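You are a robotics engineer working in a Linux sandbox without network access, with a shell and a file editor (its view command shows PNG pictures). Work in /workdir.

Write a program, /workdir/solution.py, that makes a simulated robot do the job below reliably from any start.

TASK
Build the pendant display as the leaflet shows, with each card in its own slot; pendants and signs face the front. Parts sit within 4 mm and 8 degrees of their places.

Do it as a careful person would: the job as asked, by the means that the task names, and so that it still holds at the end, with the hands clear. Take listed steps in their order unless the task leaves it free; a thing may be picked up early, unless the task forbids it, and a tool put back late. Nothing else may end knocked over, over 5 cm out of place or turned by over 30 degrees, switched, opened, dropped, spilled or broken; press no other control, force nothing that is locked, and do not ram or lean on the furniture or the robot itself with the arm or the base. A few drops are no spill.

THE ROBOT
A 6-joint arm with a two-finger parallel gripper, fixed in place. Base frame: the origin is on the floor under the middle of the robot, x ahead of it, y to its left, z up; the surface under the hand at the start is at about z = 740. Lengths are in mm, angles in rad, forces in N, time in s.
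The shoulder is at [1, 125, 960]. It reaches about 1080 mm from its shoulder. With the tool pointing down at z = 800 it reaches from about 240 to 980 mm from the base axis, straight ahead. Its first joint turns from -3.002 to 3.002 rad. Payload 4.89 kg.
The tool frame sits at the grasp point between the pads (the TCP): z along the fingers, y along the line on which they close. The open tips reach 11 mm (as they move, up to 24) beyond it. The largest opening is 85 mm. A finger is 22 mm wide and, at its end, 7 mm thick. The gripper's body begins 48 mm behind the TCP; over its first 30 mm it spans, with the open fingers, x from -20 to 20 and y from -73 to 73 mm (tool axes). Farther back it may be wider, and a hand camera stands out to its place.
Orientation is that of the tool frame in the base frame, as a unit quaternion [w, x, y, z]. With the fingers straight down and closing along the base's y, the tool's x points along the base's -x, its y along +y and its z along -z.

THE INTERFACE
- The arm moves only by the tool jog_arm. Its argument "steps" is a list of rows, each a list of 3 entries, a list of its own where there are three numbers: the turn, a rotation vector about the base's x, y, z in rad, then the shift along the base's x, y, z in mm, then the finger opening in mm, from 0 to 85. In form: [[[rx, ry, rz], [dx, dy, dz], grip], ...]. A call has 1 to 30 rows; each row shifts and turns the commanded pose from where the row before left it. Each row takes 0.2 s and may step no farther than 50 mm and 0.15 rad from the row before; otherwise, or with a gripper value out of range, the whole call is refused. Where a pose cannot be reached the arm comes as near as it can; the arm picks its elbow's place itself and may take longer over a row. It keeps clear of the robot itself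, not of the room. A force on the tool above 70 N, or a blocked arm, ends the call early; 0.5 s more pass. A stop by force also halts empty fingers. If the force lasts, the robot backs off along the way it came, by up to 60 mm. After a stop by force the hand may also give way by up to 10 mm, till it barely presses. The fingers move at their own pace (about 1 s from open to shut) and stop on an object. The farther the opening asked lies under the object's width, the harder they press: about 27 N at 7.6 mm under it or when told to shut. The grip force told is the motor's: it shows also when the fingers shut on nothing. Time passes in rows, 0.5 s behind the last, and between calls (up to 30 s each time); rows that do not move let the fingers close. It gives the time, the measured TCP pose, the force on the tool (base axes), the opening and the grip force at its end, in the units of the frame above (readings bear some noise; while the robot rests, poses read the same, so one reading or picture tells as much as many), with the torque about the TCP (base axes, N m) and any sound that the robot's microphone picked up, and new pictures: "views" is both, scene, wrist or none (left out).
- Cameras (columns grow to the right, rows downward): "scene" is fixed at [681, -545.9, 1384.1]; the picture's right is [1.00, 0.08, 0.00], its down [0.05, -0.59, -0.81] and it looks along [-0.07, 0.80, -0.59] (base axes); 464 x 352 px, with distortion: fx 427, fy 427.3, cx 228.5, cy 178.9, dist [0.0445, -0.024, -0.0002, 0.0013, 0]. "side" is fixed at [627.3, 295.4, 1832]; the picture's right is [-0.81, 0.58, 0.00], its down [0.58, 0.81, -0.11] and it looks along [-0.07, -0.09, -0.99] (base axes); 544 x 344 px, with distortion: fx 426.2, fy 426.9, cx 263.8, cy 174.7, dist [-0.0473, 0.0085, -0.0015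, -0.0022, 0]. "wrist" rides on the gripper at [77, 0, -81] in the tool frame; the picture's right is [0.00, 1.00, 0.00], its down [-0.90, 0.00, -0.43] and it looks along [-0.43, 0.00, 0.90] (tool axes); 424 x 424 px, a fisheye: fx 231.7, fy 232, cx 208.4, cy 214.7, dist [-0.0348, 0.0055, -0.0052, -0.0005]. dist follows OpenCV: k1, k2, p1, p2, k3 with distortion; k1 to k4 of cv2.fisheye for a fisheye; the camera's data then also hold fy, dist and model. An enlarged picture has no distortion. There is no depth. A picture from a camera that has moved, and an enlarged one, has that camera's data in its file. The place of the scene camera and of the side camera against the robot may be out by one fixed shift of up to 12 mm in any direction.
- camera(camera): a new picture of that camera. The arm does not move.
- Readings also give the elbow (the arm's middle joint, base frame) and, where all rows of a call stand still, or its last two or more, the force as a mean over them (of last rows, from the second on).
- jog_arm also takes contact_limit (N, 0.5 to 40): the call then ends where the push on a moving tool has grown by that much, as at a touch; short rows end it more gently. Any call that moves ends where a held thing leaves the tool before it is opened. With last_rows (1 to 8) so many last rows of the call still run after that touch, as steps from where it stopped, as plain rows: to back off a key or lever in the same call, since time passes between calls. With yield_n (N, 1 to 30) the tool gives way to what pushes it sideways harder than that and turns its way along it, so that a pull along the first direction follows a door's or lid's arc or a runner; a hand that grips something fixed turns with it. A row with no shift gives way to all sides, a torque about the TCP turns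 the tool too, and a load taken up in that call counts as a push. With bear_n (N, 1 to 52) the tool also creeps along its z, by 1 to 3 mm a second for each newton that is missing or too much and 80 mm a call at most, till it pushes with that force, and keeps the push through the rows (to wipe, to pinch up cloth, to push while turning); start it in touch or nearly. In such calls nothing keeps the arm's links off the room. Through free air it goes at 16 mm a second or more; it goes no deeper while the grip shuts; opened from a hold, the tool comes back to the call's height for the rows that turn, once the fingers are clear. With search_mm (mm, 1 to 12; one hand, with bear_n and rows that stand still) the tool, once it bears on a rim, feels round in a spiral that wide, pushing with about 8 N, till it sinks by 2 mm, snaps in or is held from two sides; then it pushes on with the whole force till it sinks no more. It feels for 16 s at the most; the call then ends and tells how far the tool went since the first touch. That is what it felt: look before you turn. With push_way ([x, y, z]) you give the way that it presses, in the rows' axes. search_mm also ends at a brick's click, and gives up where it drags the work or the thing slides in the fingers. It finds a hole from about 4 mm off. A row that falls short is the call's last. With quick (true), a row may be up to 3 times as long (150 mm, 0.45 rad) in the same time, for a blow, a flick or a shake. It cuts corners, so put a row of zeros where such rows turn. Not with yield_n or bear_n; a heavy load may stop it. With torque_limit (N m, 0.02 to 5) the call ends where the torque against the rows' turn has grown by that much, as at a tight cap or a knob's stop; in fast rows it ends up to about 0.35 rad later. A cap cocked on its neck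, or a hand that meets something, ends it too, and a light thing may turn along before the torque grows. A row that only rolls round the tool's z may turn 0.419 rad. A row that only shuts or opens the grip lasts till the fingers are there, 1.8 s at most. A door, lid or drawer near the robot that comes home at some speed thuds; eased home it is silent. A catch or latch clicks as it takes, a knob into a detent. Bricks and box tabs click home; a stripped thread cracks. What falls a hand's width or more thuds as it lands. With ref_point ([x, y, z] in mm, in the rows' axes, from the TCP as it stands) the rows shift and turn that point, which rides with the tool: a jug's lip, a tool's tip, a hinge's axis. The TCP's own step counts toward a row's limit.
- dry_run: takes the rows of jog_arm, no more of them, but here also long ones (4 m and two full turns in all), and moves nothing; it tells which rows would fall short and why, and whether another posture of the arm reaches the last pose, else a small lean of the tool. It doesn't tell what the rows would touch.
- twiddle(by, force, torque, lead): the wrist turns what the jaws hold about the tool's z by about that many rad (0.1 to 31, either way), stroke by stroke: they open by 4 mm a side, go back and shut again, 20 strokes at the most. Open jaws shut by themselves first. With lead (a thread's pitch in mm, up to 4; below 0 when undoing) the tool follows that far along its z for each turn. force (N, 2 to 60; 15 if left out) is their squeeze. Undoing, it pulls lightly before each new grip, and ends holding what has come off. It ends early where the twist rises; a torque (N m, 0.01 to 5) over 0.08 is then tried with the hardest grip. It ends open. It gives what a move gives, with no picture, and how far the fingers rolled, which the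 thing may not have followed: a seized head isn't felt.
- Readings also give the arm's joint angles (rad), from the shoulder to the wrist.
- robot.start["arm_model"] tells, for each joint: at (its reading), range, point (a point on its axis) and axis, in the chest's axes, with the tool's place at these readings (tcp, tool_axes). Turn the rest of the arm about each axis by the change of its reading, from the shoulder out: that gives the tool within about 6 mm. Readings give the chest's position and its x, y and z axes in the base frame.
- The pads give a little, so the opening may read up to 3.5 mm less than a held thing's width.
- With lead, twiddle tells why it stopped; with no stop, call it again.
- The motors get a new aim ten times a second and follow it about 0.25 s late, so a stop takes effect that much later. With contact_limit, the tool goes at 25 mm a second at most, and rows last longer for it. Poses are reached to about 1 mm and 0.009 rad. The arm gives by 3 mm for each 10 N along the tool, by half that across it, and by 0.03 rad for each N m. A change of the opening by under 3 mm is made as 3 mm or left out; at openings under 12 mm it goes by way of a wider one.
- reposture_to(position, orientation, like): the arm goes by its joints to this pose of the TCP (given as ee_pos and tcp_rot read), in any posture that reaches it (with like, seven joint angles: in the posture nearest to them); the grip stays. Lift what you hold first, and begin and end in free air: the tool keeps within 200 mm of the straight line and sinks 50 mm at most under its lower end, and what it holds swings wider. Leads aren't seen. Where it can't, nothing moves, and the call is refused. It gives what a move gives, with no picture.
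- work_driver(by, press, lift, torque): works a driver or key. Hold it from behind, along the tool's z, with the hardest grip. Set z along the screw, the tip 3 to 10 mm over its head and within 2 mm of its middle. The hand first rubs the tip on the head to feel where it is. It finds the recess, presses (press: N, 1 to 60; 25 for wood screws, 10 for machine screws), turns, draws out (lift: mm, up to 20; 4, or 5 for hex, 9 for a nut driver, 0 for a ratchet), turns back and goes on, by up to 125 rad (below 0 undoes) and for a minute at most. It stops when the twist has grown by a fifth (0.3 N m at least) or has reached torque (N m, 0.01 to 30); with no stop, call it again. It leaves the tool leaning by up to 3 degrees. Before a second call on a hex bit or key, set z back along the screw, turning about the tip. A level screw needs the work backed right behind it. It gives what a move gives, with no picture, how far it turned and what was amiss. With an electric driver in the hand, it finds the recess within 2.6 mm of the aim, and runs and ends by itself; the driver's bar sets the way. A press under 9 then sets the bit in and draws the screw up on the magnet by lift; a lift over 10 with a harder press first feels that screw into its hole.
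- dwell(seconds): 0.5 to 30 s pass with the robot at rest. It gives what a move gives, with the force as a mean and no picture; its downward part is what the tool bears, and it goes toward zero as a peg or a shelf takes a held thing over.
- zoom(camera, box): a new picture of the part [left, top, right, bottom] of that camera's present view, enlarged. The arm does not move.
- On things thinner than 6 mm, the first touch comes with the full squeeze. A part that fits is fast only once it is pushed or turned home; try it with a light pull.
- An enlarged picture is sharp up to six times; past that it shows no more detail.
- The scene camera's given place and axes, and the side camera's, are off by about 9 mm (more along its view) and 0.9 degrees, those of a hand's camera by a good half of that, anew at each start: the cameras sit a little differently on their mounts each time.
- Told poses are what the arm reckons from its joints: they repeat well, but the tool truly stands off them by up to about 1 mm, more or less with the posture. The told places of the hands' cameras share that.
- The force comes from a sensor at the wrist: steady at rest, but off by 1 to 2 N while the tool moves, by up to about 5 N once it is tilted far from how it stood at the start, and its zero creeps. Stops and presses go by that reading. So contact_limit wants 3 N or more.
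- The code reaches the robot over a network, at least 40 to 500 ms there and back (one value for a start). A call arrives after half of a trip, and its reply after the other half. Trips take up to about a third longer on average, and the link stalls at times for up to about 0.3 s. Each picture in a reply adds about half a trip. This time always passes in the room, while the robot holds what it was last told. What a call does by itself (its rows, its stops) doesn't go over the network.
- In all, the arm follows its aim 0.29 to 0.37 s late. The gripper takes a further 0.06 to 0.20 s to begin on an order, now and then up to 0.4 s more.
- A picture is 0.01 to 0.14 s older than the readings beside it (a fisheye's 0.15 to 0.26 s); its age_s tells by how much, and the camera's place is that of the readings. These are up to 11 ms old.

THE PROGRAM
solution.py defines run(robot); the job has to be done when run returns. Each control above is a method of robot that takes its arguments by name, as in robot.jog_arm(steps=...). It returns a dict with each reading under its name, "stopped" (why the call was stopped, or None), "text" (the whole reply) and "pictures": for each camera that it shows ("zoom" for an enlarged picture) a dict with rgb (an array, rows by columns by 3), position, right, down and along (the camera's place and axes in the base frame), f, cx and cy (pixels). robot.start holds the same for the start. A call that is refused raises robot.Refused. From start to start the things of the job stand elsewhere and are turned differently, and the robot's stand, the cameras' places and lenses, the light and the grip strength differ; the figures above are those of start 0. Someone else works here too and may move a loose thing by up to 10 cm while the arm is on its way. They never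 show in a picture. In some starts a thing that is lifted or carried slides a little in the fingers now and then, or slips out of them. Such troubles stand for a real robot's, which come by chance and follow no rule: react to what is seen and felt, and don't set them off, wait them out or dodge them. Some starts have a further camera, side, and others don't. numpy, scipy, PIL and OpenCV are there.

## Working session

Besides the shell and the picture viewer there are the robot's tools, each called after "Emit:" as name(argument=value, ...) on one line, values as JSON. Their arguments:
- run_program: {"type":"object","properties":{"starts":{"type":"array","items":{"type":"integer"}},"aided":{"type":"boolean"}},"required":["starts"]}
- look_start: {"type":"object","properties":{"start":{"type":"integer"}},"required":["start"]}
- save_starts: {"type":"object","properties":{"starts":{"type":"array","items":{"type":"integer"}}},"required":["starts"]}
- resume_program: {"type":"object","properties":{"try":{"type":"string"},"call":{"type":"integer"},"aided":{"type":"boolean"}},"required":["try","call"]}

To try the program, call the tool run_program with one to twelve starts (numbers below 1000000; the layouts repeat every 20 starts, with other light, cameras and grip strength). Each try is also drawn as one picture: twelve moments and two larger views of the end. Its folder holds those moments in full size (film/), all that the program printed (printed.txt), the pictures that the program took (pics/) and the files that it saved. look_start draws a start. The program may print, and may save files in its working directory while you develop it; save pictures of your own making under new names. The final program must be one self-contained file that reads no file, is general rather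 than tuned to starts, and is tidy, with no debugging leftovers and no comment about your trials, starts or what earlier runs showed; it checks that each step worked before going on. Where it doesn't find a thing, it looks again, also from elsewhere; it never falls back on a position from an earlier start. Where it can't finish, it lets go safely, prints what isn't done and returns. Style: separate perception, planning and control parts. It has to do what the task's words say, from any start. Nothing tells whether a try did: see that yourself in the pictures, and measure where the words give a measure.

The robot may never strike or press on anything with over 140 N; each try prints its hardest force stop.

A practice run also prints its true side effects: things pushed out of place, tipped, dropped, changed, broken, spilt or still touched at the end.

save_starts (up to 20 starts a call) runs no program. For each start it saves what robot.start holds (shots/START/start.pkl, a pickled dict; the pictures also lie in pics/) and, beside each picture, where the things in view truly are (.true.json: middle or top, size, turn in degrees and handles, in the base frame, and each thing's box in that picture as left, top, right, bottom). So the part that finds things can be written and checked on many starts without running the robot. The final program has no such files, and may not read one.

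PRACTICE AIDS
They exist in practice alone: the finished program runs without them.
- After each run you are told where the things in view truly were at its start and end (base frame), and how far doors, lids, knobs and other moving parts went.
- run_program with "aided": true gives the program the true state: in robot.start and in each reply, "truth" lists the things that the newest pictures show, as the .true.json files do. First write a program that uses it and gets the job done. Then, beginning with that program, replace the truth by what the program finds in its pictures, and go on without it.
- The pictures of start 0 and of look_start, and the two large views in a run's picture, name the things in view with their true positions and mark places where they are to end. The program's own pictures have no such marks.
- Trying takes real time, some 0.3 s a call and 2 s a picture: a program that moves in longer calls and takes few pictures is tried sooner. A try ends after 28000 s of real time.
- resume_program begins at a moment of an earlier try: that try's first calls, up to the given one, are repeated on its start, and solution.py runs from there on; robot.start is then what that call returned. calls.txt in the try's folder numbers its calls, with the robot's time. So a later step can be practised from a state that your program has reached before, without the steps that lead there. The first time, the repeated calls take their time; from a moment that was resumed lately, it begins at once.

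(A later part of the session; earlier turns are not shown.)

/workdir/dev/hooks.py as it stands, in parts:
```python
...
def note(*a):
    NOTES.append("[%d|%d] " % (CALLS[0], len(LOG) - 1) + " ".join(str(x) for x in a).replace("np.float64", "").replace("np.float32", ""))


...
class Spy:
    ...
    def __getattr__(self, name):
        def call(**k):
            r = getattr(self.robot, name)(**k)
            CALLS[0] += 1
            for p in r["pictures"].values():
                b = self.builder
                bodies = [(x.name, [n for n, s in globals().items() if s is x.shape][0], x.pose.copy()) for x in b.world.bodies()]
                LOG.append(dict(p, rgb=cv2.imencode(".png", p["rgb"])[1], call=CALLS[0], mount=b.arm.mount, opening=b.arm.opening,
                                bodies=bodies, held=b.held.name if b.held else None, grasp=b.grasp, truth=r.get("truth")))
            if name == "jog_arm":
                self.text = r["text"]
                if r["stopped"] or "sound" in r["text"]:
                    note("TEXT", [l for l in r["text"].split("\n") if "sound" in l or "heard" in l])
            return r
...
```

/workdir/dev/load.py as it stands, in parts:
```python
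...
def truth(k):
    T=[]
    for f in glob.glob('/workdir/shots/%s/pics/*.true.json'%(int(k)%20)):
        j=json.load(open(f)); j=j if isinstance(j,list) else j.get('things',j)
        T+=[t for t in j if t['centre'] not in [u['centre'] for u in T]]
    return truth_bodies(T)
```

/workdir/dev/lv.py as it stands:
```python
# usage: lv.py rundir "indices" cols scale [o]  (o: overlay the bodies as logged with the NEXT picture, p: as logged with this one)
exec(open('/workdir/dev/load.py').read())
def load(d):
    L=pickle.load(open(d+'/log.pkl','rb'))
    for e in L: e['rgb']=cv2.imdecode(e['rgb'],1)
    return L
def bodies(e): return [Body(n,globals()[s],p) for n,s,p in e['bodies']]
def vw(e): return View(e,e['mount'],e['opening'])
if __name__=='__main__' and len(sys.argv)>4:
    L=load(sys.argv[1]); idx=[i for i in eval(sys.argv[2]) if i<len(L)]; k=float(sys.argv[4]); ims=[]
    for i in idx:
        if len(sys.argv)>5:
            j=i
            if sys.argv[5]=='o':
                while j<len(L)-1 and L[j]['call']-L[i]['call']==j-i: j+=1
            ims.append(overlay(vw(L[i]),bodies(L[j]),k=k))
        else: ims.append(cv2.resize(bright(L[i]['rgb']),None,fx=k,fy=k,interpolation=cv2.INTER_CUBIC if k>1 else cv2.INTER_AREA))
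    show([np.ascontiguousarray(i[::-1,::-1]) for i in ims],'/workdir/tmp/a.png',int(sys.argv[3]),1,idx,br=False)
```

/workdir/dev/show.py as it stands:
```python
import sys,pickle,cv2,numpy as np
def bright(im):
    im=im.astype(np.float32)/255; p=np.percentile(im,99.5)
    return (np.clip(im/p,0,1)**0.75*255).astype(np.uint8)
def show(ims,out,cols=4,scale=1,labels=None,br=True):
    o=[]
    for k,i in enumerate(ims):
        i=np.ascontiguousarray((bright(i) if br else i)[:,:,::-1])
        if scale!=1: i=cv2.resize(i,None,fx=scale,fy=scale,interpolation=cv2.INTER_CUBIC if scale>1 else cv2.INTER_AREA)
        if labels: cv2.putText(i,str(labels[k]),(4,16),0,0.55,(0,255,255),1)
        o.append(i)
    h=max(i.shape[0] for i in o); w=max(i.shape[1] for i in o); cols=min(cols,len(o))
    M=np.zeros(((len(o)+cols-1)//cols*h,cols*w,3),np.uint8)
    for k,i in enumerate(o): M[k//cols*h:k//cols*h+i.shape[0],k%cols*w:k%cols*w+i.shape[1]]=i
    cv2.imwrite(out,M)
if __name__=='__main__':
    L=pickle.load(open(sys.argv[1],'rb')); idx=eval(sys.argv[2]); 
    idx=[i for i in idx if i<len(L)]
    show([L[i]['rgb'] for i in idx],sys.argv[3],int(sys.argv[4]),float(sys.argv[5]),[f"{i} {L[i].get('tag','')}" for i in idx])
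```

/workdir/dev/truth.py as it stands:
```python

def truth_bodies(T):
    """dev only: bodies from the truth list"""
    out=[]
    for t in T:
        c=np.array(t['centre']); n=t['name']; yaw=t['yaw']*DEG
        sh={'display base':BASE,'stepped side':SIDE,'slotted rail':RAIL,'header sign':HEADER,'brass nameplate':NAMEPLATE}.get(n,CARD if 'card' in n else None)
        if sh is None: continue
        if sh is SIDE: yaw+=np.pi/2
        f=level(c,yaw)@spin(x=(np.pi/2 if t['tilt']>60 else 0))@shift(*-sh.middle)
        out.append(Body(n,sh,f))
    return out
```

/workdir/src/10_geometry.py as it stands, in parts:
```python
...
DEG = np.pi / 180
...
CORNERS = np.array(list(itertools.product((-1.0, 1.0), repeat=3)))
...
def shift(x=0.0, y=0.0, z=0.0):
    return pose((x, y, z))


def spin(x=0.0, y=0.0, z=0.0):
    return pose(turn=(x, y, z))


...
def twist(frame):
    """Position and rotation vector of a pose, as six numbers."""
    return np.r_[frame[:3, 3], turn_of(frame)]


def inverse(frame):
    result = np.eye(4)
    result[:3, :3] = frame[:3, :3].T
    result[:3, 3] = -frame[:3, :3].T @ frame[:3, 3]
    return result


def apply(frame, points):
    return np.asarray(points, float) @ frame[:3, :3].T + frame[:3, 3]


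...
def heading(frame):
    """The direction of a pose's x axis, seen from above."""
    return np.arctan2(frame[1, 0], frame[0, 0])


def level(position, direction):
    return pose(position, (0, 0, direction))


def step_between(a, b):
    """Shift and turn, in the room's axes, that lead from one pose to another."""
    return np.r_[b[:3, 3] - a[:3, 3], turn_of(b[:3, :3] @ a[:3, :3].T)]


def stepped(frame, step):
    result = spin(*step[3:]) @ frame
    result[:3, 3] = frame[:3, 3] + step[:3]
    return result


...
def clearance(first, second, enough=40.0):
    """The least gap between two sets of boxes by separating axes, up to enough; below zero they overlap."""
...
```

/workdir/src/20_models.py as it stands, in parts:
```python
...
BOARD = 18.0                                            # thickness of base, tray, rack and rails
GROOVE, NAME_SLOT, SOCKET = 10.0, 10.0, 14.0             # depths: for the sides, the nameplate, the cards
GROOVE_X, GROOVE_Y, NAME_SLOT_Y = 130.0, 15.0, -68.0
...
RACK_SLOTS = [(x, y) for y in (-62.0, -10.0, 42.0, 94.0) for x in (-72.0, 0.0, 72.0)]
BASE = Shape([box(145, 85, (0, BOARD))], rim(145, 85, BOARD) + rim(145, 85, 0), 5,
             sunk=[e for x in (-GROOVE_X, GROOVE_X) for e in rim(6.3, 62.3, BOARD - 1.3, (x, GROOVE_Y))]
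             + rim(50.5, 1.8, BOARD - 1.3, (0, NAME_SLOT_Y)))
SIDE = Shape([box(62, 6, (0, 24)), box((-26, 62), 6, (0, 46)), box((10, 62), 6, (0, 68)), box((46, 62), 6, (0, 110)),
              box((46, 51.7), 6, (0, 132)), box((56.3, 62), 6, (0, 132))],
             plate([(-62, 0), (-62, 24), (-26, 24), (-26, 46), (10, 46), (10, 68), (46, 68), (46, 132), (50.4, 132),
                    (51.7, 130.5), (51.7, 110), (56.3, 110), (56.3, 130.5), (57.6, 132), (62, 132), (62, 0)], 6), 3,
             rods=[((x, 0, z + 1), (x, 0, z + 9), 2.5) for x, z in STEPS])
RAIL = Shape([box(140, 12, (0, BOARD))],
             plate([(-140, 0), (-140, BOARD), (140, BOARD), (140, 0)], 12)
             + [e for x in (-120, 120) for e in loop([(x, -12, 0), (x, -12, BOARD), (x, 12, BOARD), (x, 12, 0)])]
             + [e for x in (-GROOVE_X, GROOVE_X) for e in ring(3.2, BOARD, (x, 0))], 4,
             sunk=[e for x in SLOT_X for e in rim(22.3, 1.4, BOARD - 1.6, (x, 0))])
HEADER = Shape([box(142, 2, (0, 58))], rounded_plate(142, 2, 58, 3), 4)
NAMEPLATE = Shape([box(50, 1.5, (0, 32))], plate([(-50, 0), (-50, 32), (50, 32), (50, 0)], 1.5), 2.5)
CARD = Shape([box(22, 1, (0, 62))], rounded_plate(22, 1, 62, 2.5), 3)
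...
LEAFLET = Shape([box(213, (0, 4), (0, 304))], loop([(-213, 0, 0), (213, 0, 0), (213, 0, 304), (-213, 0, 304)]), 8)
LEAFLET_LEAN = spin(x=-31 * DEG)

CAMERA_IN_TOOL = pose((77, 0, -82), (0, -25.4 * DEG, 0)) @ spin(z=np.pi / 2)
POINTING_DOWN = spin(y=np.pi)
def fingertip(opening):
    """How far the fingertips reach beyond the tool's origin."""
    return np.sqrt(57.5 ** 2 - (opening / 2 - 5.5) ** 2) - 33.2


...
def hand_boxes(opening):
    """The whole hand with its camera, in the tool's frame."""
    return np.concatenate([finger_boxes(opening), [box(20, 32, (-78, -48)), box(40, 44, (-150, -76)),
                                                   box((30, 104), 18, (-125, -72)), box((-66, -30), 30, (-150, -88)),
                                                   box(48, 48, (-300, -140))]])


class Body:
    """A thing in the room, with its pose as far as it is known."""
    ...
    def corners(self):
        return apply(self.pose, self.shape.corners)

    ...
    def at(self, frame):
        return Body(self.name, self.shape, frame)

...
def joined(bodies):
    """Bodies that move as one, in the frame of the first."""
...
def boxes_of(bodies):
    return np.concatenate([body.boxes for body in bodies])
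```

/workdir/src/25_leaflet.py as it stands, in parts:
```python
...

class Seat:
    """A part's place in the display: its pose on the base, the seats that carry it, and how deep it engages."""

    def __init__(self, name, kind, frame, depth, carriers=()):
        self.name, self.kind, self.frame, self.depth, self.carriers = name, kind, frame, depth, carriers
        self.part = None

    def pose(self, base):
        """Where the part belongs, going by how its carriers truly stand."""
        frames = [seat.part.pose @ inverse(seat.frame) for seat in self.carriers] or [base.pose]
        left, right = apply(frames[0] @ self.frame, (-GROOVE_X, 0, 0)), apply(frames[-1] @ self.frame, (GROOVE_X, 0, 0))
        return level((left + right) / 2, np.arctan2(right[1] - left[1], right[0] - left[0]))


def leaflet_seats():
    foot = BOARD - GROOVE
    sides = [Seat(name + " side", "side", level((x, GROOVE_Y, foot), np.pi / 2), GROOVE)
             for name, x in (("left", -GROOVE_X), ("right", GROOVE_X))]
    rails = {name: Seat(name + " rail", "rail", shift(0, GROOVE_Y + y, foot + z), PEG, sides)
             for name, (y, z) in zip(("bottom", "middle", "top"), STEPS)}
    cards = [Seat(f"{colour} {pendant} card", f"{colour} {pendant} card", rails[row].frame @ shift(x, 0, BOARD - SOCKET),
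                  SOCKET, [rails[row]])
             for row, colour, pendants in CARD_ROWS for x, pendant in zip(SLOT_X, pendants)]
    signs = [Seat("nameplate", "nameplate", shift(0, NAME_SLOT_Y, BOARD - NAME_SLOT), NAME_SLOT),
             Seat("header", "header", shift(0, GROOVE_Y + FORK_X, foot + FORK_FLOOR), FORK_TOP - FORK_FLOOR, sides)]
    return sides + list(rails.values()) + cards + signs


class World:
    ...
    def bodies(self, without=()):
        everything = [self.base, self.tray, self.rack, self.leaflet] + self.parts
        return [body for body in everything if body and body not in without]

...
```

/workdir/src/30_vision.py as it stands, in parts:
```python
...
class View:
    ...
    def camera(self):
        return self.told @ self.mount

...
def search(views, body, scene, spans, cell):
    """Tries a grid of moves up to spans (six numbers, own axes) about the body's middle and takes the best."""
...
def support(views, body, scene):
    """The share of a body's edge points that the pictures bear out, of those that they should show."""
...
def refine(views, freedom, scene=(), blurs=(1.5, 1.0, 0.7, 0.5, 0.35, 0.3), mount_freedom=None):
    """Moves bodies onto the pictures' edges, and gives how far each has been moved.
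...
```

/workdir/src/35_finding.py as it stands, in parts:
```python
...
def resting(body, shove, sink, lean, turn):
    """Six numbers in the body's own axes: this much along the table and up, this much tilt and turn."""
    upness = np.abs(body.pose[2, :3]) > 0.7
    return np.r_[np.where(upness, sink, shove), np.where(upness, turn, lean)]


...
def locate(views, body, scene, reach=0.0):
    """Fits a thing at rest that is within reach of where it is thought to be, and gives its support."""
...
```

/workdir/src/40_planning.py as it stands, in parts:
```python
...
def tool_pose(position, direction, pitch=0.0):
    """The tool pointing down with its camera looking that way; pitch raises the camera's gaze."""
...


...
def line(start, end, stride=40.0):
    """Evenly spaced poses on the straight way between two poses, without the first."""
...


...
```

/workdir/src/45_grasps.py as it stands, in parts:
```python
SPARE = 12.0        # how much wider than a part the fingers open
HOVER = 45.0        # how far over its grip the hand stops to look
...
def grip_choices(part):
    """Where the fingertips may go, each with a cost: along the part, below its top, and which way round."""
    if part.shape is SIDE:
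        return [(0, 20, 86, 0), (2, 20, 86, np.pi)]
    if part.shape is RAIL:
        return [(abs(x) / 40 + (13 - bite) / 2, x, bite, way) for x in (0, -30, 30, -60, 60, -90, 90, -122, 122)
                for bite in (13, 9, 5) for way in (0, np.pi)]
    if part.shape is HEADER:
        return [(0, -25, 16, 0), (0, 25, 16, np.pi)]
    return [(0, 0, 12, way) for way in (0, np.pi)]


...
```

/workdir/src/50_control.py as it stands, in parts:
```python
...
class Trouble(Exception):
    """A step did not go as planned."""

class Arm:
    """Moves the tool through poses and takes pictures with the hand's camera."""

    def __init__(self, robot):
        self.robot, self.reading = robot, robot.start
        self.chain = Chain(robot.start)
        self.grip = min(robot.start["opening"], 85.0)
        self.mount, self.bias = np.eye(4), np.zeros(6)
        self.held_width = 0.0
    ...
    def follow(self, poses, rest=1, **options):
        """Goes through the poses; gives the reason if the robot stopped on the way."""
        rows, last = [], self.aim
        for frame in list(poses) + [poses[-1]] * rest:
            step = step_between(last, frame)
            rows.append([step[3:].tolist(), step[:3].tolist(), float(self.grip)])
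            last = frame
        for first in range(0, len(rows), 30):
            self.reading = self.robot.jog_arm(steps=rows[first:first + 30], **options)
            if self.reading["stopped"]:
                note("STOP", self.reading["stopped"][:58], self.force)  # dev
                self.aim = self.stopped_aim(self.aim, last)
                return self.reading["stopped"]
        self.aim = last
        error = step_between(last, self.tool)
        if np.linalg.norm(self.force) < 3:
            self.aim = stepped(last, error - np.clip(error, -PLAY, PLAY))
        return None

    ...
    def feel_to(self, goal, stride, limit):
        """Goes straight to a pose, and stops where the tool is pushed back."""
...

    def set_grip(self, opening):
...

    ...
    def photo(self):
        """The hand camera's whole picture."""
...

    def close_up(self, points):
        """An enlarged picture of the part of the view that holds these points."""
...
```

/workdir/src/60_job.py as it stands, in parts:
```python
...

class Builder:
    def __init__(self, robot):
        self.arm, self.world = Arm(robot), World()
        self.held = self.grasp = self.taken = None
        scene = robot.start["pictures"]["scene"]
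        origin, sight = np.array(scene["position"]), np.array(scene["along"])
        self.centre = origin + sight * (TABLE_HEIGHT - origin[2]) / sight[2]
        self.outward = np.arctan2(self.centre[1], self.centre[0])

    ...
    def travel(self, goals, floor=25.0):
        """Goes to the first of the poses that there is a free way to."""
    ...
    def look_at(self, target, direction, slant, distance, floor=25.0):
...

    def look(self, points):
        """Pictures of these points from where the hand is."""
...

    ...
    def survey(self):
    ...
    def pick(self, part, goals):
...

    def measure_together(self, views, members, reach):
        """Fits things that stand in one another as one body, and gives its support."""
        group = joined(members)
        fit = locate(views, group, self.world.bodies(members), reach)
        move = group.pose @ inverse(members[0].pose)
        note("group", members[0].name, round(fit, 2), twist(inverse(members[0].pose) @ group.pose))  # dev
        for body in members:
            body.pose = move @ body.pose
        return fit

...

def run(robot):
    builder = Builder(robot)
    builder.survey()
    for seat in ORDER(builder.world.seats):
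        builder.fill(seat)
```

```bash
cd /workdir; cat > tmp/t20.py <<'E'
exec(open('/workdir/dev/lv.py').read().split("if __name__")[0])
for d in sys.argv[1:]:
    L=load(d); print('==',d); last=None; first={}
    for i,e in enumerate(L):
        T=e['truth'] or []
        if e['held']:
            sh=[globals()[s] for n,s,p in e['bodies'] if n==e['held']][0]
            tool=vw(e).tool; P=tool@inverse(e['grasp']); mid=apply(P,sh.middle)
            c=[t for t in T if np.linalg.norm(np.array(t['centre'])-mid)<25]
            if c:
                t=min(c,key=lambda t:np.linalg.norm(np.array(t['centre'])-mid))
                dd=P[:3,:3].T@(np.array(t['centre'])-mid)
                if np.abs(dd).max()>2.0 or t['tilt']>1: print(i,e['call'],e['held'],dd.round(1),'tilt',t['tilt'],t['name'])
        for t in T:
            if t['name'] in('display base',) or 'tray' in t['name'] or 'rack' in t['name'] or 'cloth' in t['name'] or 'leaf' in t['name']:
                k=t['name']
                if k in first and np.linalg.norm(np.array(t['centre'])-first[k])>2: print(i,e['call'],'MOVED',k,np.array(t['centre'])-first[k],t['yaw'])
                first[k]=np.array(t['centre'])
E
python3 tmp/t20.py runs/010_start{3,4,5,6,7,9} runs/009_start4 runs/008_start4 runs/007_start1 | cut -c1-120; sed -n 18,42p runs/010_start7/notes.txt | cut -c1-170
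```

```text
== runs/010_start3
91 212 teal bar card [-0.7 -2.1  0.3] tilt 0 bar pendant card
107 257 teal round card [-0.4 -2.8  1.3] tilt 0 round pendant card
112 270 white round card [-0.7 -2.7  0.8] tilt 0 round pendant card
120 289 MOVED display base [ 17. -46.  70.] -37.0
121 292 MOVED display base [-17.  16. -70.] -37.0
125 303 white diamond card [-1.1 -2.7  0.7] tilt 2 diamond pendant card
125 303 MOVED display base [ 2. 33.  0.] -24.0
130 317 nameplate [-2.2 -0.7  1. ] tilt 1 brass nameplate
130 317 MOVED display base [21. 33.  0.] -20.0
131 319 MOVED display base [2. 3. 0.] -19.0
137 332 header [-3.8 -1.1  0.3] tilt 0 header sign
137 332 MOVED display base [27. -7.  0.] -21.0
138 333 header [-3.9 -1.1  0.3] tilt 0 header sign
== runs/010_start4
131 318 header [-3.1 -0.1 -0.5] tilt 0 header sign
132 319 header [-3.1 -0.1  0.4] tilt 0 header sign
== runs/010_start5
110 272 white round card [-0.7 -2.5  0.6] tilt 0 round pendant card
== runs/010_start6
96 234 teal diamond card [ 1.5 -2.1  0.1] tilt 0 diamond pendant card
102 251 teal round card [ 0.3 -2.5  0.6] tilt 0 round pendant card
103 253 teal round card [ 0.3 -2.5  0.4] tilt 0 round pendant card
108 266 white round card [ 0.4 -2.7  0.7] tilt 0 round pendant card
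== runs/010_start7
16 39 side [ 1.6 -0.6 -3.9] tilt 0 stepped side
17 40 side [ 1.6 -0.6 -3.9] tilt 0 stepped side
18 42 side [ 2.1 -1.  -3.3] tilt 0 stepped side
19 43 side [ 2.1 -1.  -3.4] tilt 0 stepped side
20 45 side [ 1.9 -0.8 -3.2] tilt 0 stepped side
21 46 side [ 1.9 -0.8 -3.2] tilt 0 stepped side
22 48 side [ 1.5 -1.  -3. ] tilt 1 stepped side
23 49 side [ 1.5 -1.  -3. ] tilt 1 stepped side
== runs/010_start9
16 39 side [-2.1  1.6 -0.2] tilt 0 stepped side
17 40 side [-2.1  1.6 -0.3] tilt 0 stepped side
33 77 rail [-2.6 -1.  -0.9] tilt 0 slotted rail
34 78 rail [-2.6 -1.  -0.9] tilt 0 slotted rail
45 100 rail [-2.  -0.3 -0.6] tilt 0 slotted rail
46 101 rail [-2.  -0.3 -0.6] tilt 0 slotted rail
102 249 teal round card [-2.2 -2.   0.1] tilt 0 round pendant card
103 251 teal round card [-2.2 -2.2 -0.2] tilt 0 round pendant card
104 253 teal round card [-2.3 -1.8 -0.2] tilt 0 round pendant card
115 278 white diamond card [-2.2 -1.1 -0.1] tilt 0 diamond pendant card
== runs/009_start4
== runs/008_start4
== runs/007_start1
[27|12] mount [ 0.477  2.931  1.381 -0.001  0.007 -0.008] [(0.87), (0.84), (0.94), (0.82), (0.89), (0.92), (0.9)]
[30|13] pick side 0.8 [ 1.071  0.062 -0.457  0.001 -0.001 -0.006]
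[34|15] pick side 0.83 [ 0.32   0.451 -0.122  0.    -0.     0.001]
[36|15] grip 12.0 [-0.3 -0.8  0.4]
[40|17] group base 0.93 [ 0.163  0.119 -0.22  -0.    -0.001 -0.001]
[40|17] held 0.67 [ 0.015 -0.017 -0.579  0.001 -0.001 -0.001]
[40|17] miss 1.49 [-1.128  0.708 13.33   0.006 -0.001 -0.004] arm [-0.877  0.551 -0.42   0.006  0.001 -0.004]
[43|19] group base 0.92 [ 0.125 -0.165 -0.058  0.     0.    -0.   ]
[43|19] held 0.78 [ 0.13  -0.063 -0.617  0.001 -0.001 -0.001]
[43|19] miss 0.95 [-0.597  0.541 -0.611  0.006 -0.001 -0.003] arm [-0.846  0.455 -0.569  0.006 -0.001 -0.004]
[46|21] group base 0.91 [-0.026 -0.067  0.028  0.    -0.001 -0.   ]
[46|21] held 0.78 [ 0.156 -0.109 -0.648  0.    -0.001 -0.   ]
[46|21] miss 1.04 [-0.818 -0.202  0.2   -0.001  0.004  0.007] arm [-0.894 -0.127  0.195 -0.001  0.004  0.006]
[49|23] group base 0.91 [-0.069  0.48   0.179  0.    -0.     0.001]
[49|23] held 0.77 [ 0.15  -0.1   -0.651  0.    -0.001 -0.   ]
[49|23] miss 0.58 [-0.366 -0.291 -0.141 -0.006 -0.003 -0.002] arm [ 0.039 -0.22   0.022 -0.006 -0.003 -0.002]
[50|23] TEXT []
[50|23] STOP stopped in row 6: the force on the tool changed by as much [-0.9 -0.7  0.2]
[50|23] down True [-0.298 -0.504 11.459 -0.006 -0.003 -0.002] [-0.9 -0.7  0.2]
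[53|24] SEATED left side 0.87 [-0.62   0.109  0.203  0.001 -0.001 -0.001]
[55|25] pick side 0.82 [ 0.474  0.453 -0.276  0.001 -0.    -0.004]
[59|27] pick side 0.79 [ 0.398 -0.132 -0.105  0.    -0.     0.001]
[61|27] grip 12.0 [-1.  -0.2  0.4]
[65|29] group base 0.9 [-0.213 -0.509  0.383  0.001  0.002  0.002]
[65|29] held 0.63 [ 0.738 -0.013  0.199  0.001  0.002 -0.002]
```

```bash
cd /workdir; python3 dev/lv.py runs/010_start7 "[14,15,16,17,23,28,29]" 4 1.0 o; python3 - <<'E'
exec(open('/workdir/dev/lv.py').read().split("if __name__")[0])
L=load('runs/010_start7')
for i in (14,15,16,17,22,23,24,26,27,28,29,30,31):
    e=L[i]; print(i,e['call'],twist(vw(e).tool)[:3].round(1),[(t['centre'],t['yaw'],t['tilt']) for t in e['truth'] or [] if 'side' in t['name']])
E
```

```text
14 33 [333.9 446.2 814.7] [([322.0, 433.0, 810.0], -45.0, 0), ([430.0, 540.0, 810.0], -45.0, 0)]
15 34 [333.9 446.2 814.7] [([322.0, 433.0, 810.0], -45.0, 0), ([430.0, 540.0, 810.0], -45.0, 0)]
16 39 [495.5 435.6 846.2] [([483.0, 422.0, 838.0], -44.0, 0), ([430.0, 540.0, 810.0], -45.0, 0)]
17 40 [495.5 435.6 846.2] [([483.0, 422.0, 838.0], -44.0, 0), ([430.0, 540.0, 810.0], -45.0, 0)]
22 48 [496.  436.  832.9] [([484.0, 422.0, 825.0], -44.0, 1), ([430.0, 540.0, 810.0], -45.0, 0)]
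23 49 [496.  436.  832.9] [([484.0, 422.0, 825.0], -44.0, 1), ([430.0, 540.0, 810.0], -45.0, 0)]
24 53 [495.9 435.6 875.2] [([483.0, 421.0, 814.0], -44.0, 0), ([430.0, 540.0, 810.0], -45.0, 0)]
26 58 [442.9 553.1 814.7] [([483.0, 421.0, 814.0], -44.0, 0), ([430.0, 540.0, 810.0], -45.0, 0)]
27 59 [442.9 553.1 814.7] [([483.0, 421.0, 814.0], -44.0, 0), ([430.0, 540.0, 810.0], -45.0, 0)]
28 64 [683.8 253.9 846.5] [([483.0, 421.0, 814.0], -44.0, 0), ([672.0, 240.0, 843.0], -44.0, 0)]
29 65 [683.8 253.9 846.5] [([483.0, 421.0, 814.0], -44.0, 0), ([672.0, 240.0, 843.0], -44.0, 0)]
30 67 [682.5 253.9 832.3] [([483.0, 421.0, 814.0], -44.0, 0), ([671.0, 240.0, 829.0], -44.0, 0)]
31 68 [682.5 254.  832.4] [([483.0, 421.0, 814.0], -44.0, 0), ([671.0, 240.0, 829.0], -44.0, 0)]
```

View /workdir/tmp/a.png

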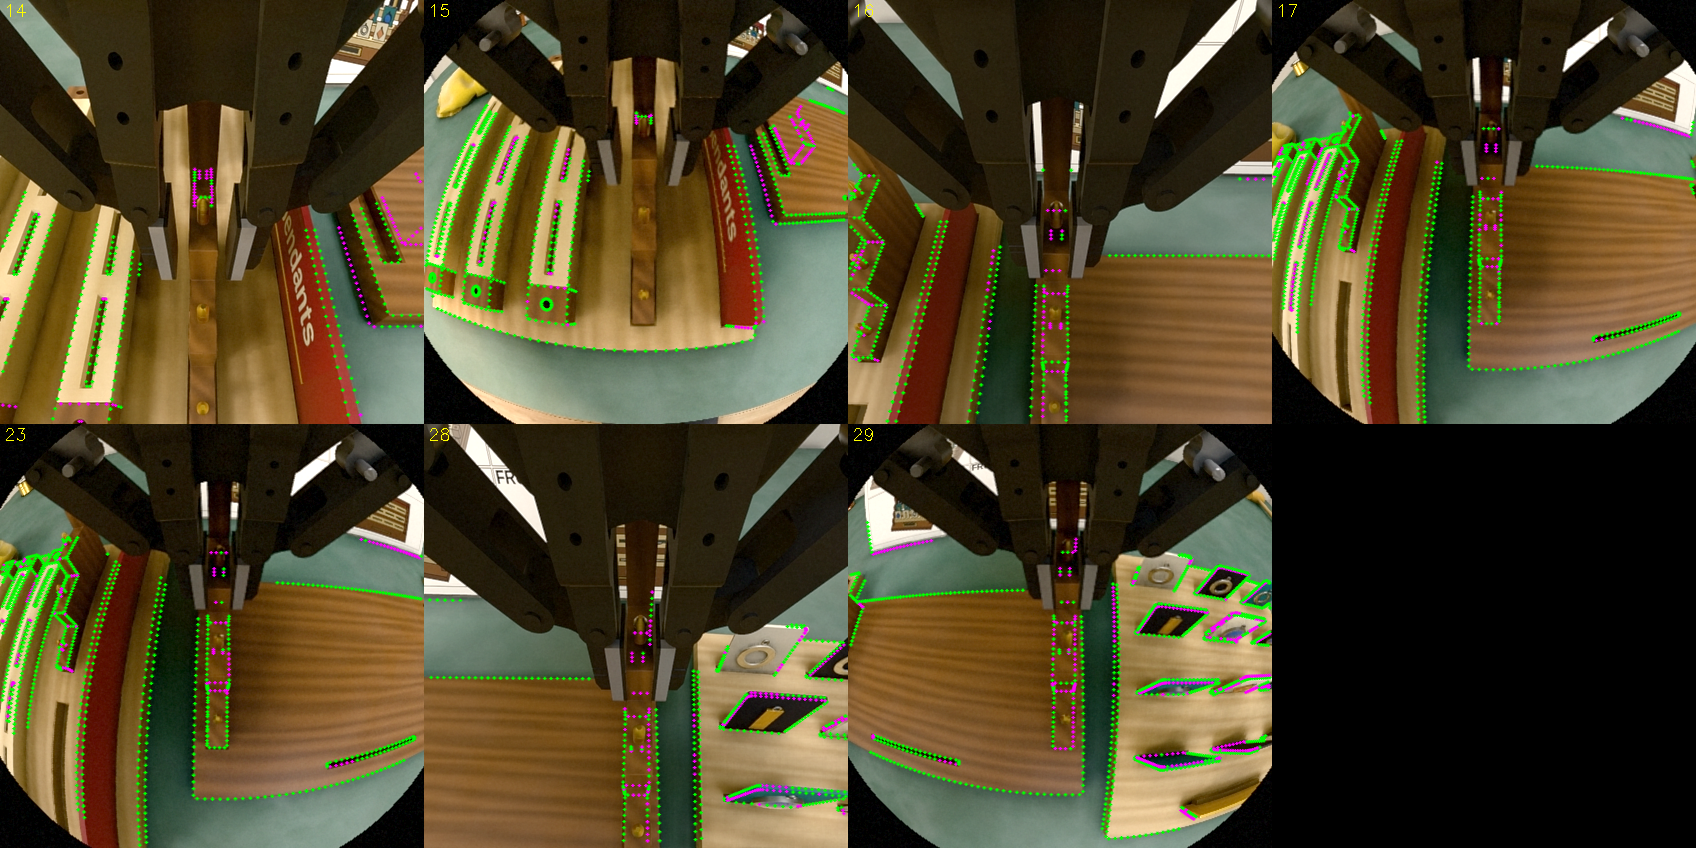

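```bash
cd /workdir; python3 - <<'E'
import re
p='src/10_geometry.py'; s=open(p).read()
a=s.index('def inverse'); b=s.index('def apply')
s=s[:a]+'def inverse(frame):\n    return np.linalg.inv(frame)\n\n\n'+s[b:]
open(p,'w').write(s)
E
cat > tmp/t21.py <<'E'
exec(open('/workdir/dev/load.py').read())
seats=leaflet_seats()
for lean in (0.06,-0.06):
  obs=[]
  for s in seats[:17]:
    sh={'side':SIDE,'rail':RAIL}.get(s.kind,CARD)
    obs.append(Body(s.name,sh,s.frame@(spin(x=lean) if sh is CARD else np.eye(4))))
  obs=boxes_of(obs)
  print('lean',lean)
  for bite in (12,8,6):
    for depth in (10,4):
        row=[]
        for roll in (0,5,8,10,12,15,20):
            P=shift(0,NAME_SLOT_Y,BOARD-depth)@spin(x=roll*DEG)
            tool=P@tool_pose((0,0,32-bite),0)@shift(z=-fingertip(3))
            row.append('%5.1f/%5.1f'%(clearance(tool@hand_boxes(3),obs),clearance(tool@hand_boxes(13),obs)))
        print(bite,depth,' '.join(row))
for k in range(20):
    st=pickle.load(open(f'/workdir/shots/{k}/start.pkl','rb')); b=[x for x in truth(k) if x.shape is BASE][0]
    out=[]
    for c in ('scene','side'):
        if c in st['pictures']:
            v=apply(inverse(b.pose),st['pictures'][c]['position']); out.append('%s az %4.0f el %3.0f d %4.0f f %3.0f'%(c,np.arctan2(v[0],-v[1])/DEG,np.arcsin(v[2]/np.linalg.norm(v))/DEG,np.linalg.norm(v),st['pictures'][c]['f']))
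    print(k,round(heading(b.pose)/DEG),' | '.join(out))
E
python3 tmp/t21.py
```

```text
lean 0.06
12 10  -5.0/ -5.0  -5.0/ -5.0  -2.6/ -5.0   0.7/ -1.7   4.0/  1.6   9.0/  6.6  17.4/ 15.0
12 4  -5.0/ -5.0  -4.2/ -5.0   0.4/ -2.4   3.5/  0.7   6.6/  3.8  11.3/  8.5  19.2/ 16.3
8 10  -5.0/ -5.0  -5.0/ -5.0  -0.1/ -2.8   3.2/  0.5   6.5/  3.8  11.5/  8.8  19.8/ 17.1
8 4  -5.0/ -5.0  -1.8/ -4.9   2.8/ -0.3   5.9/  2.9   9.1/  6.0  13.8/ 10.7  21.6/ 18.5
6 10  -5.0/ -5.0  -3.8/ -5.0   1.1/ -1.7   4.4/  1.6   7.7/  4.9  12.7/  9.9  21.0/ 18.2
6 4  -5.0/ -5.0  -0.6/ -3.8   4.0/  0.8   7.2/  4.0  10.3/  7.1  15.0/ 11.8  22.8/ 19.6
lean -0.06
12 10  -5.0/ -5.0  -1.3/ -3.5   3.9/  1.7   7.3/  5.1  10.7/  8.5  15.8/ 13.7  22.9/ 18.2
12 4  -5.0/ -5.0   2.0/ -0.6   6.8/  4.2  10.0/  7.5  13.3/ 10.7  18.1/ 15.1  22.9/ 18.2
8 10  -5.0/ -5.0   1.2/ -1.3   6.3/  3.9   9.7/  7.3  13.1/ 10.7  18.3/ 15.9  24.3/ 19.5
8 4  -3.6/ -5.0   4.4/  1.6   9.2/  6.4  12.5/  9.7  15.7/ 12.9  20.6/ 16.2  24.3/ 19.5
6 10  -5.0/ -5.0   2.4/ -0.2   7.5/  5.0  10.9/  8.4  14.4/ 11.8  19.5/ 16.7  25.0/ 20.2
6 4  -2.4/ -5.0   5.6/  2.7  10.5/  7.5  13.7/ 10.8  16.9/ 14.0  21.5/ 16.7  25.0/ 20.2
0 -129 scene az  132 el  41 d  991 f 427 | side az  -40 el  85 d 1096 f 426
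1 -48 scene az  -67 el  47 d 1029 f 319 | side az  -10 el  83 d 1069 f 342
2 -130 scene az   19 el  55 d 1061 f 311 | side az  117 el  73 d 1049 f 372
3 -50 scene az   70 el  54 d 1022 f 414 | side az -168 el  83 d 1043 f 406
4 -36 scene az  -70 el  46 d 1018 f 338 | side az   15 el  77 d 1057 f 364
5 83 scene az  -87 el  56 d 1062 f 448 | side az -138 el  75 d 1438 f 451
6 -44 scene az   49 el  49 d 1029 f 446 | side az    7 el  72 d 1420 f 451
7 -44 scene az   54 el  42 d  998 f 443 | side az  -48 el  69 d 1061 f 310
8 -43 scene az  -69 el  35 d 1372 f 474 | side az    8 el  71 d 1438 f 451
9 -45 scene az   55 el  42 d 1027 f 443 | side az  -35 el  68 d 1077 f 326
10 -172 scene az  173 el  44 d 1009 f 420 | side az  120 el  75 d 1415 f 451
11 48 scene az  -34 el  57 d 1024 f 364 | side az -150 el  82 d 1052 f 304
12 -137 scene az  131 el  45 d 1395 f 474 | side az  113 el  69 d 1427 f 451
13 -45 scene az   50 el  53 d 1039 f 394 | side az  -81 el  82 d 1403 f 437
14 -41 scene az  -65 el  45 d 1029 f 328 | side az   79 el  81 d 1043 f 310
15 -42 scene az  -68 el  41 d 1021 f 346 | side az  -24 el  74 d 1069 f 435
16 -52 scene az  -55 el  39 d 1047 f 334 | side az   30 el  76 d 1095 f 359
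17 -45 scene az -102 el  57 d 1360 f 468 | side az    8 el  73 d 1421 f 451
18 -155 scene az   41 el  48 d 1051 f 325 | side az   84 el  75 d 1070 f 434
19 46 scene az  -44 el  54 d 1004 f 406 | side az  139 el  80 d 1401 f 451
```

```bash
cd /workdir; python3 - <<'E'
p='src/25_leaflet.py'; s=open(p).read()
a=s.index('class Seat'); b=s.index('def leaflet_seats')
s=s[:a]+'''class Seat:
    """A part's place in the display: its pose on the base, the seats that carry it, and how deep it engages.

    Where the hand has no room to set it upright, the part goes in leaning forward and only part of the way.
    """

    def __init__(self, name, kind, frame, depth, carriers=(), lean=0.0):
        self.name, self.kind, self.frame, self.carriers = name, kind, frame, carriers
        self.depth = min(depth, 5.5) if lean else depth
        self.short = shift(z=depth - self.depth + 2) @ spin(x=lean) @ shift(z=-2)
        self.part = None

    def pose(self, base):
        """Where the part belongs, going by how its carriers truly stand."""
        frames = [seat.part.pose @ inverse(seat.frame) for seat in self.carriers] or [base.pose]
        left, right = apply(frames[0] @ self.frame, (-GROOVE_X, 0, 0)), apply(frames[-1] @ self.frame, (GROOVE_X, 0, 0))
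        return level((left + right) / 2, np.arctan2(right[1] - left[1], right[0] - left[0]))

    def handover(self, base):
        """Where the hand lets go of the part."""
        return self.pose(base) @ self.short


'''+s[b:]
s=s.replace('BOARD - NAME_SLOT), NAME_SLOT),','BOARD - NAME_SLOT), NAME_SLOT, lean=9 * DEG),')
open(p,'w').write(s)

p='src/20_models.py'; s=open(p).read()
s=s.replace('LEAFLET_LEAN = spin(x=-31 * DEG)\n','LEAFLET_LEAN = spin(x=-31 * DEG)\nCARD_LEAN = pose((0, 0.3, 0), (0.06, 0, 0))              # its pendant pulls a card forward in its slot\n')
open(p,'w').write(s)

p='src/45_grasps.py'; s=open(p).read()
s=s.replace("    return [(0, 0, 12, way) for way in (0, np.pi)]","    return [(0, 0, 12 if part.shape is CARD else 8, way) for way in (0, np.pi)]")
open(p,'w').write(s)

p='src/60_job.py'; s=open(p).read()
a=s.index('    def measure_together'); b=s.index('def run(robot)')
s=s[:a]+'''    def measure_display(self, views, reach):
        """Fits the base with the sides and rails on it as one body, and gives its support."""
        world = self.world
        members = [world.base] + [part for part in world.built if part.shape in (SIDE, RAIL)]
        group, scene = joined(members), world.bodies(members)
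        if reach:
            search(views, group, scene, resting(group, reach, 0, 0, 0.04), 1.0)
        refine(views, {group: resting(group, 2.0, 0.5, 1e-5, 0.02)}, scene)
        move = group.pose @ inverse(world.base.pose)
        fit = support(views, group, scene)
        note("display", round(fit, 2), twist(inverse(world.base.pose) @ group.pose))  # dev
        for body in [world.base] + world.built:
            body.pose = move @ body.pose
        return fit

    def measure_loose(self, part, reach):
        world = self.world
        if part.shape is not CARD:
            return locate(self.look(part.corners), part, world.bodies(), reach)
        views = self.look(part.middle + CORNERS * (45, 45, 30))
        rack = world.rack
        cards = [card for card in world.loose if card.shape is CARD]
        before = rack.pose
        if reach:
            search(views, rack, world.bodies(), resting(rack, reach, 0, 0, 0.02), 1.0)
        refine(views, {rack: resting(rack, 2, 0.3, 1e-5, 0.01)}, world.bodies())
        note("rack", round(support(views, rack, world.bodies()), 2), twist(inverse(before) @ rack.pose))  # dev
        for card in cards:
            card.pose = rack.pose @ inverse(before) @ card.pose
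        slot = min((rack.pose @ shift(x, y, 4) for x, y in RACK_SLOTS), key=part.distance_to)
        part.pose = slot @ CARD_LEAN
        refine(views, {part: (0.1, 0.3, 0.1, 0.01, 0.002, 0.005)}, world.bodies())
        fit = support(views, part, world.bodies())
        part.pose = slot
        return fit

    def measure_held(self, views):
        part, tool = self.held, self.arm.tool
        part.pose = tool @ inverse(self.taken)
        freedom = {CARD: (0.05, 0.3, 0.05, 0.002, 0.001, 0.003), NAMEPLATE: (0.3, 0.3, 0.1, 0.002, 0.002, 0.003),
                   SIDE: (0.5, 0.3, 0.3, 0.002, 0.003, 0.003)}.get(part.shape, (2, 0.4, 1, 0.004, 0.02, 0.004))
        if part.shape is RAIL:
            search(views, part, self.world.bodies(), np.array([4, 0, 7, 0, 0.05, 0]), 1.0)
        refine(views, {part: freedom}, self.world.bodies())
        fit = support(views, part, self.world.bodies())
        note("held", round(fit, 2), twist(self.taken @ inverse(tool) @ part.pose))  # dev
        self.grasp = inverse(part.pose) @ tool

    def align(self, seat):
        """Brings the held part over its seat, seeing both in the same pictures."""
        arm, world, part = self.arm, self.world, self.held
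        entry = seat.handover(world.base) @ shift(z=seat.depth + ENTRY)
        top = max(body.corners[:, 2].max() for body in [world.base] + world.built)
        self.travel([shift(z=max(top + 20 - entry[2, 3], 12)) @ entry @ self.grasp])
        for attempt in range(4):
            part.pose = arm.tool @ inverse(self.grasp)
            views = self.look(np.r_[part.corners, seat.pose(world.base)[:3, 3] + CORNERS * (40, 40, 10)])
            if self.measure_display(views, 0 if attempt else 5) < 0.4:
                raise Trouble("the display is not where it was")
            self.measure_held(views)
            entry = seat.handover(world.base) @ shift(z=seat.depth + ENTRY)
            miss = np.abs((part.corners - part.at(entry).corners)[part.shape.corners[:, 2] < 1, :2]).max()
            note("miss", round(miss, 2), twist(inverse(entry) @ part.pose))  # dev
            if attempt and miss < 0.9:
                break
            if attempt:
                arm.aim = stepped(arm.aim, 0.6 * step_between(arm.aim, arm.tool))
            if arm.feel_to(entry @ self.grasp, 4.0, 6):
                raise Trouble(f"the {part.name} met something over its seat")

    def insert(self, seat):
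        """Lowers the part into its seat. Where it lands on the rim, it is lifted and tried a little aside."""
        arm, part = self.arm, self.held
        goal, start, rim = seat.handover(self.world.base), arm.aim, seat.depth
        for x, y in PROBES:
            above = shift(*goal[:3, :3] @ (x, y, 0)) @ start
            arm.follow(line(arm.aim, shift(*goal[:3, 2] * ((start - arm.aim)[:3, 3] @ goal[:3, 2])) @ arm.aim, 8) + [above])
            stop = arm.feel_to(shift(*goal[:3, 2] * -(ENTRY + seat.depth + 5)) @ above, 1.4, 6)
            part.pose = arm.tool @ inverse(self.grasp)
            height = (inverse(goal) @ part.pose)[2, 3]
            note("down", (x, y), bool(stop), twist(inverse(goal) @ part.pose), arm.force)  # dev
            if height < rim - min(4.5, 0.6 * seat.depth):
                return
            rim = max(rim, height)
        raise Trouble(f"the {part.name} does not go into its seat")

    def release(self):
        arm = self.arm
        arm.set_grip(arm.held_width + SPARE)
        self.held, arm.held_width = None, 0.0
        arm.follow(line(arm.aim, arm.aim @ shift(z=-HOVER), 8))

    def fill(self, seat):
        world = self.world
        part = next(part for part in world.loose if part.name == seat.kind)
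        frame = seat.handover(world.base)
        goals = [(0, frame)] + ([(0, frame @ spin(z=np.pi))] if part.shape is RAIL else [])
        if self.pick(part, goals) is not frame:
            self.grasp = self.taken = spin(z=np.pi) @ self.grasp
        self.align(seat)
        self.insert(seat)
        self.release()
        part.pose = seat.pose(world.base) @ (CARD_LEAN if part.shape is CARD else np.eye(4))
        views = self.look(np.r_[part.corners, part.middle + CORNERS * (40, 40, 10)])
        refine(views, {part: resting(part, 0.4, 0.3, 0.01, 0.005) + (part.shape in (HEADER, NAMEPLATE)) * np.array([0, 0, 0, 0.04, 0, 0])}, world.bodies())
        fit = support(views, part, world.bodies())
        note("SEATED", seat.name, round(fit, 2), twist(inverse(seat.pose(world.base)) @ part.pose))  # dev
        seat.part = part


'''+s[b:]
s=s.replace('class Builder:','''ENTRY = 9.0         # how far over its seat's rim a part is lined up
PROBES = [(0, 0), (0, -4.5), (0, 0), (-1.5, 0), (1.5, 0), (0, 1.3), (0, -1.3), (-3, 0), (3, 0), (-1.5, 1.3), (1.5, -1.3),
          (1.5, 1.3), (-1.5, -1.3), (-4.5, 0), (4.5, 0), (-6, 0), (6, 0)]


class Builder:''')
open(p,'w').write(s)

p='src/50_control.py'; s=open(p).read()
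s=s.replace('''                return self.reading["stopped"]
''','''                if "left the tool" in self.reading["stopped"]:
                    raise Slip("the part slipped out of the fingers")
                return self.reading["stopped"]
''')
s=s.replace('''class Arm:''','''class Slip(Trouble):
    """The held part has left the fingers."""


class Arm:''')
open(p,'w').write(s)
E
cat > dev/x1.py <<'E'
def _run(robot):
    b=Builder(robot); b.survey()
    for seat in b.world.seats:
        try: b.fill(seat)
        except Trouble as t:
            note("TROUBLE",seat.name,t,"tool",twist(b.arm.tool)); print("TROUBLE",seat.name,str(t)[:90])
            if not isinstance(t,Slip):
                b.arm.photo(); robot.camera(camera="scene"); break
            part=b.held; b.held=None; b.arm.held_width=0; b.arm.set_grip(60); b.arm.photo(); robot.camera(camera="scene")
            b.world.parts.remove(part)
            b.look_at(b.arm.tool[:3,3]*[1,1,0]+[0,0,750],np.arctan2(*b.arm.tool[1::-1,3]),15,380,floor=200); b.arm.photo()
            if 'card' not in seat.name and 'name' not in seat.name: break
    b.arm.follow(line(b.arm.aim,shift(z=100)@b.arm.aim))
    b.look_at(b.world.base.middle+[0,0,60],heading(b.world.base.pose)+np.pi/2,50,330,floor=200); b.arm.close_up(apply(b.world.base.pose,CORNERS*(145,85,90)+(0,0,90)))
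E
python3 - <<'E'
p='/workdir/dev/hooks.py'; s=open(p).read()
s=s.replace('''if r["stopped"] or "sound" in r["text"]:''','''if "heard" in r["text"]:''')
open(p,'w').write(s)
E
dev/build.sh dev/hooks.py dev/x1.py
```

```text
1481 solution.py
```

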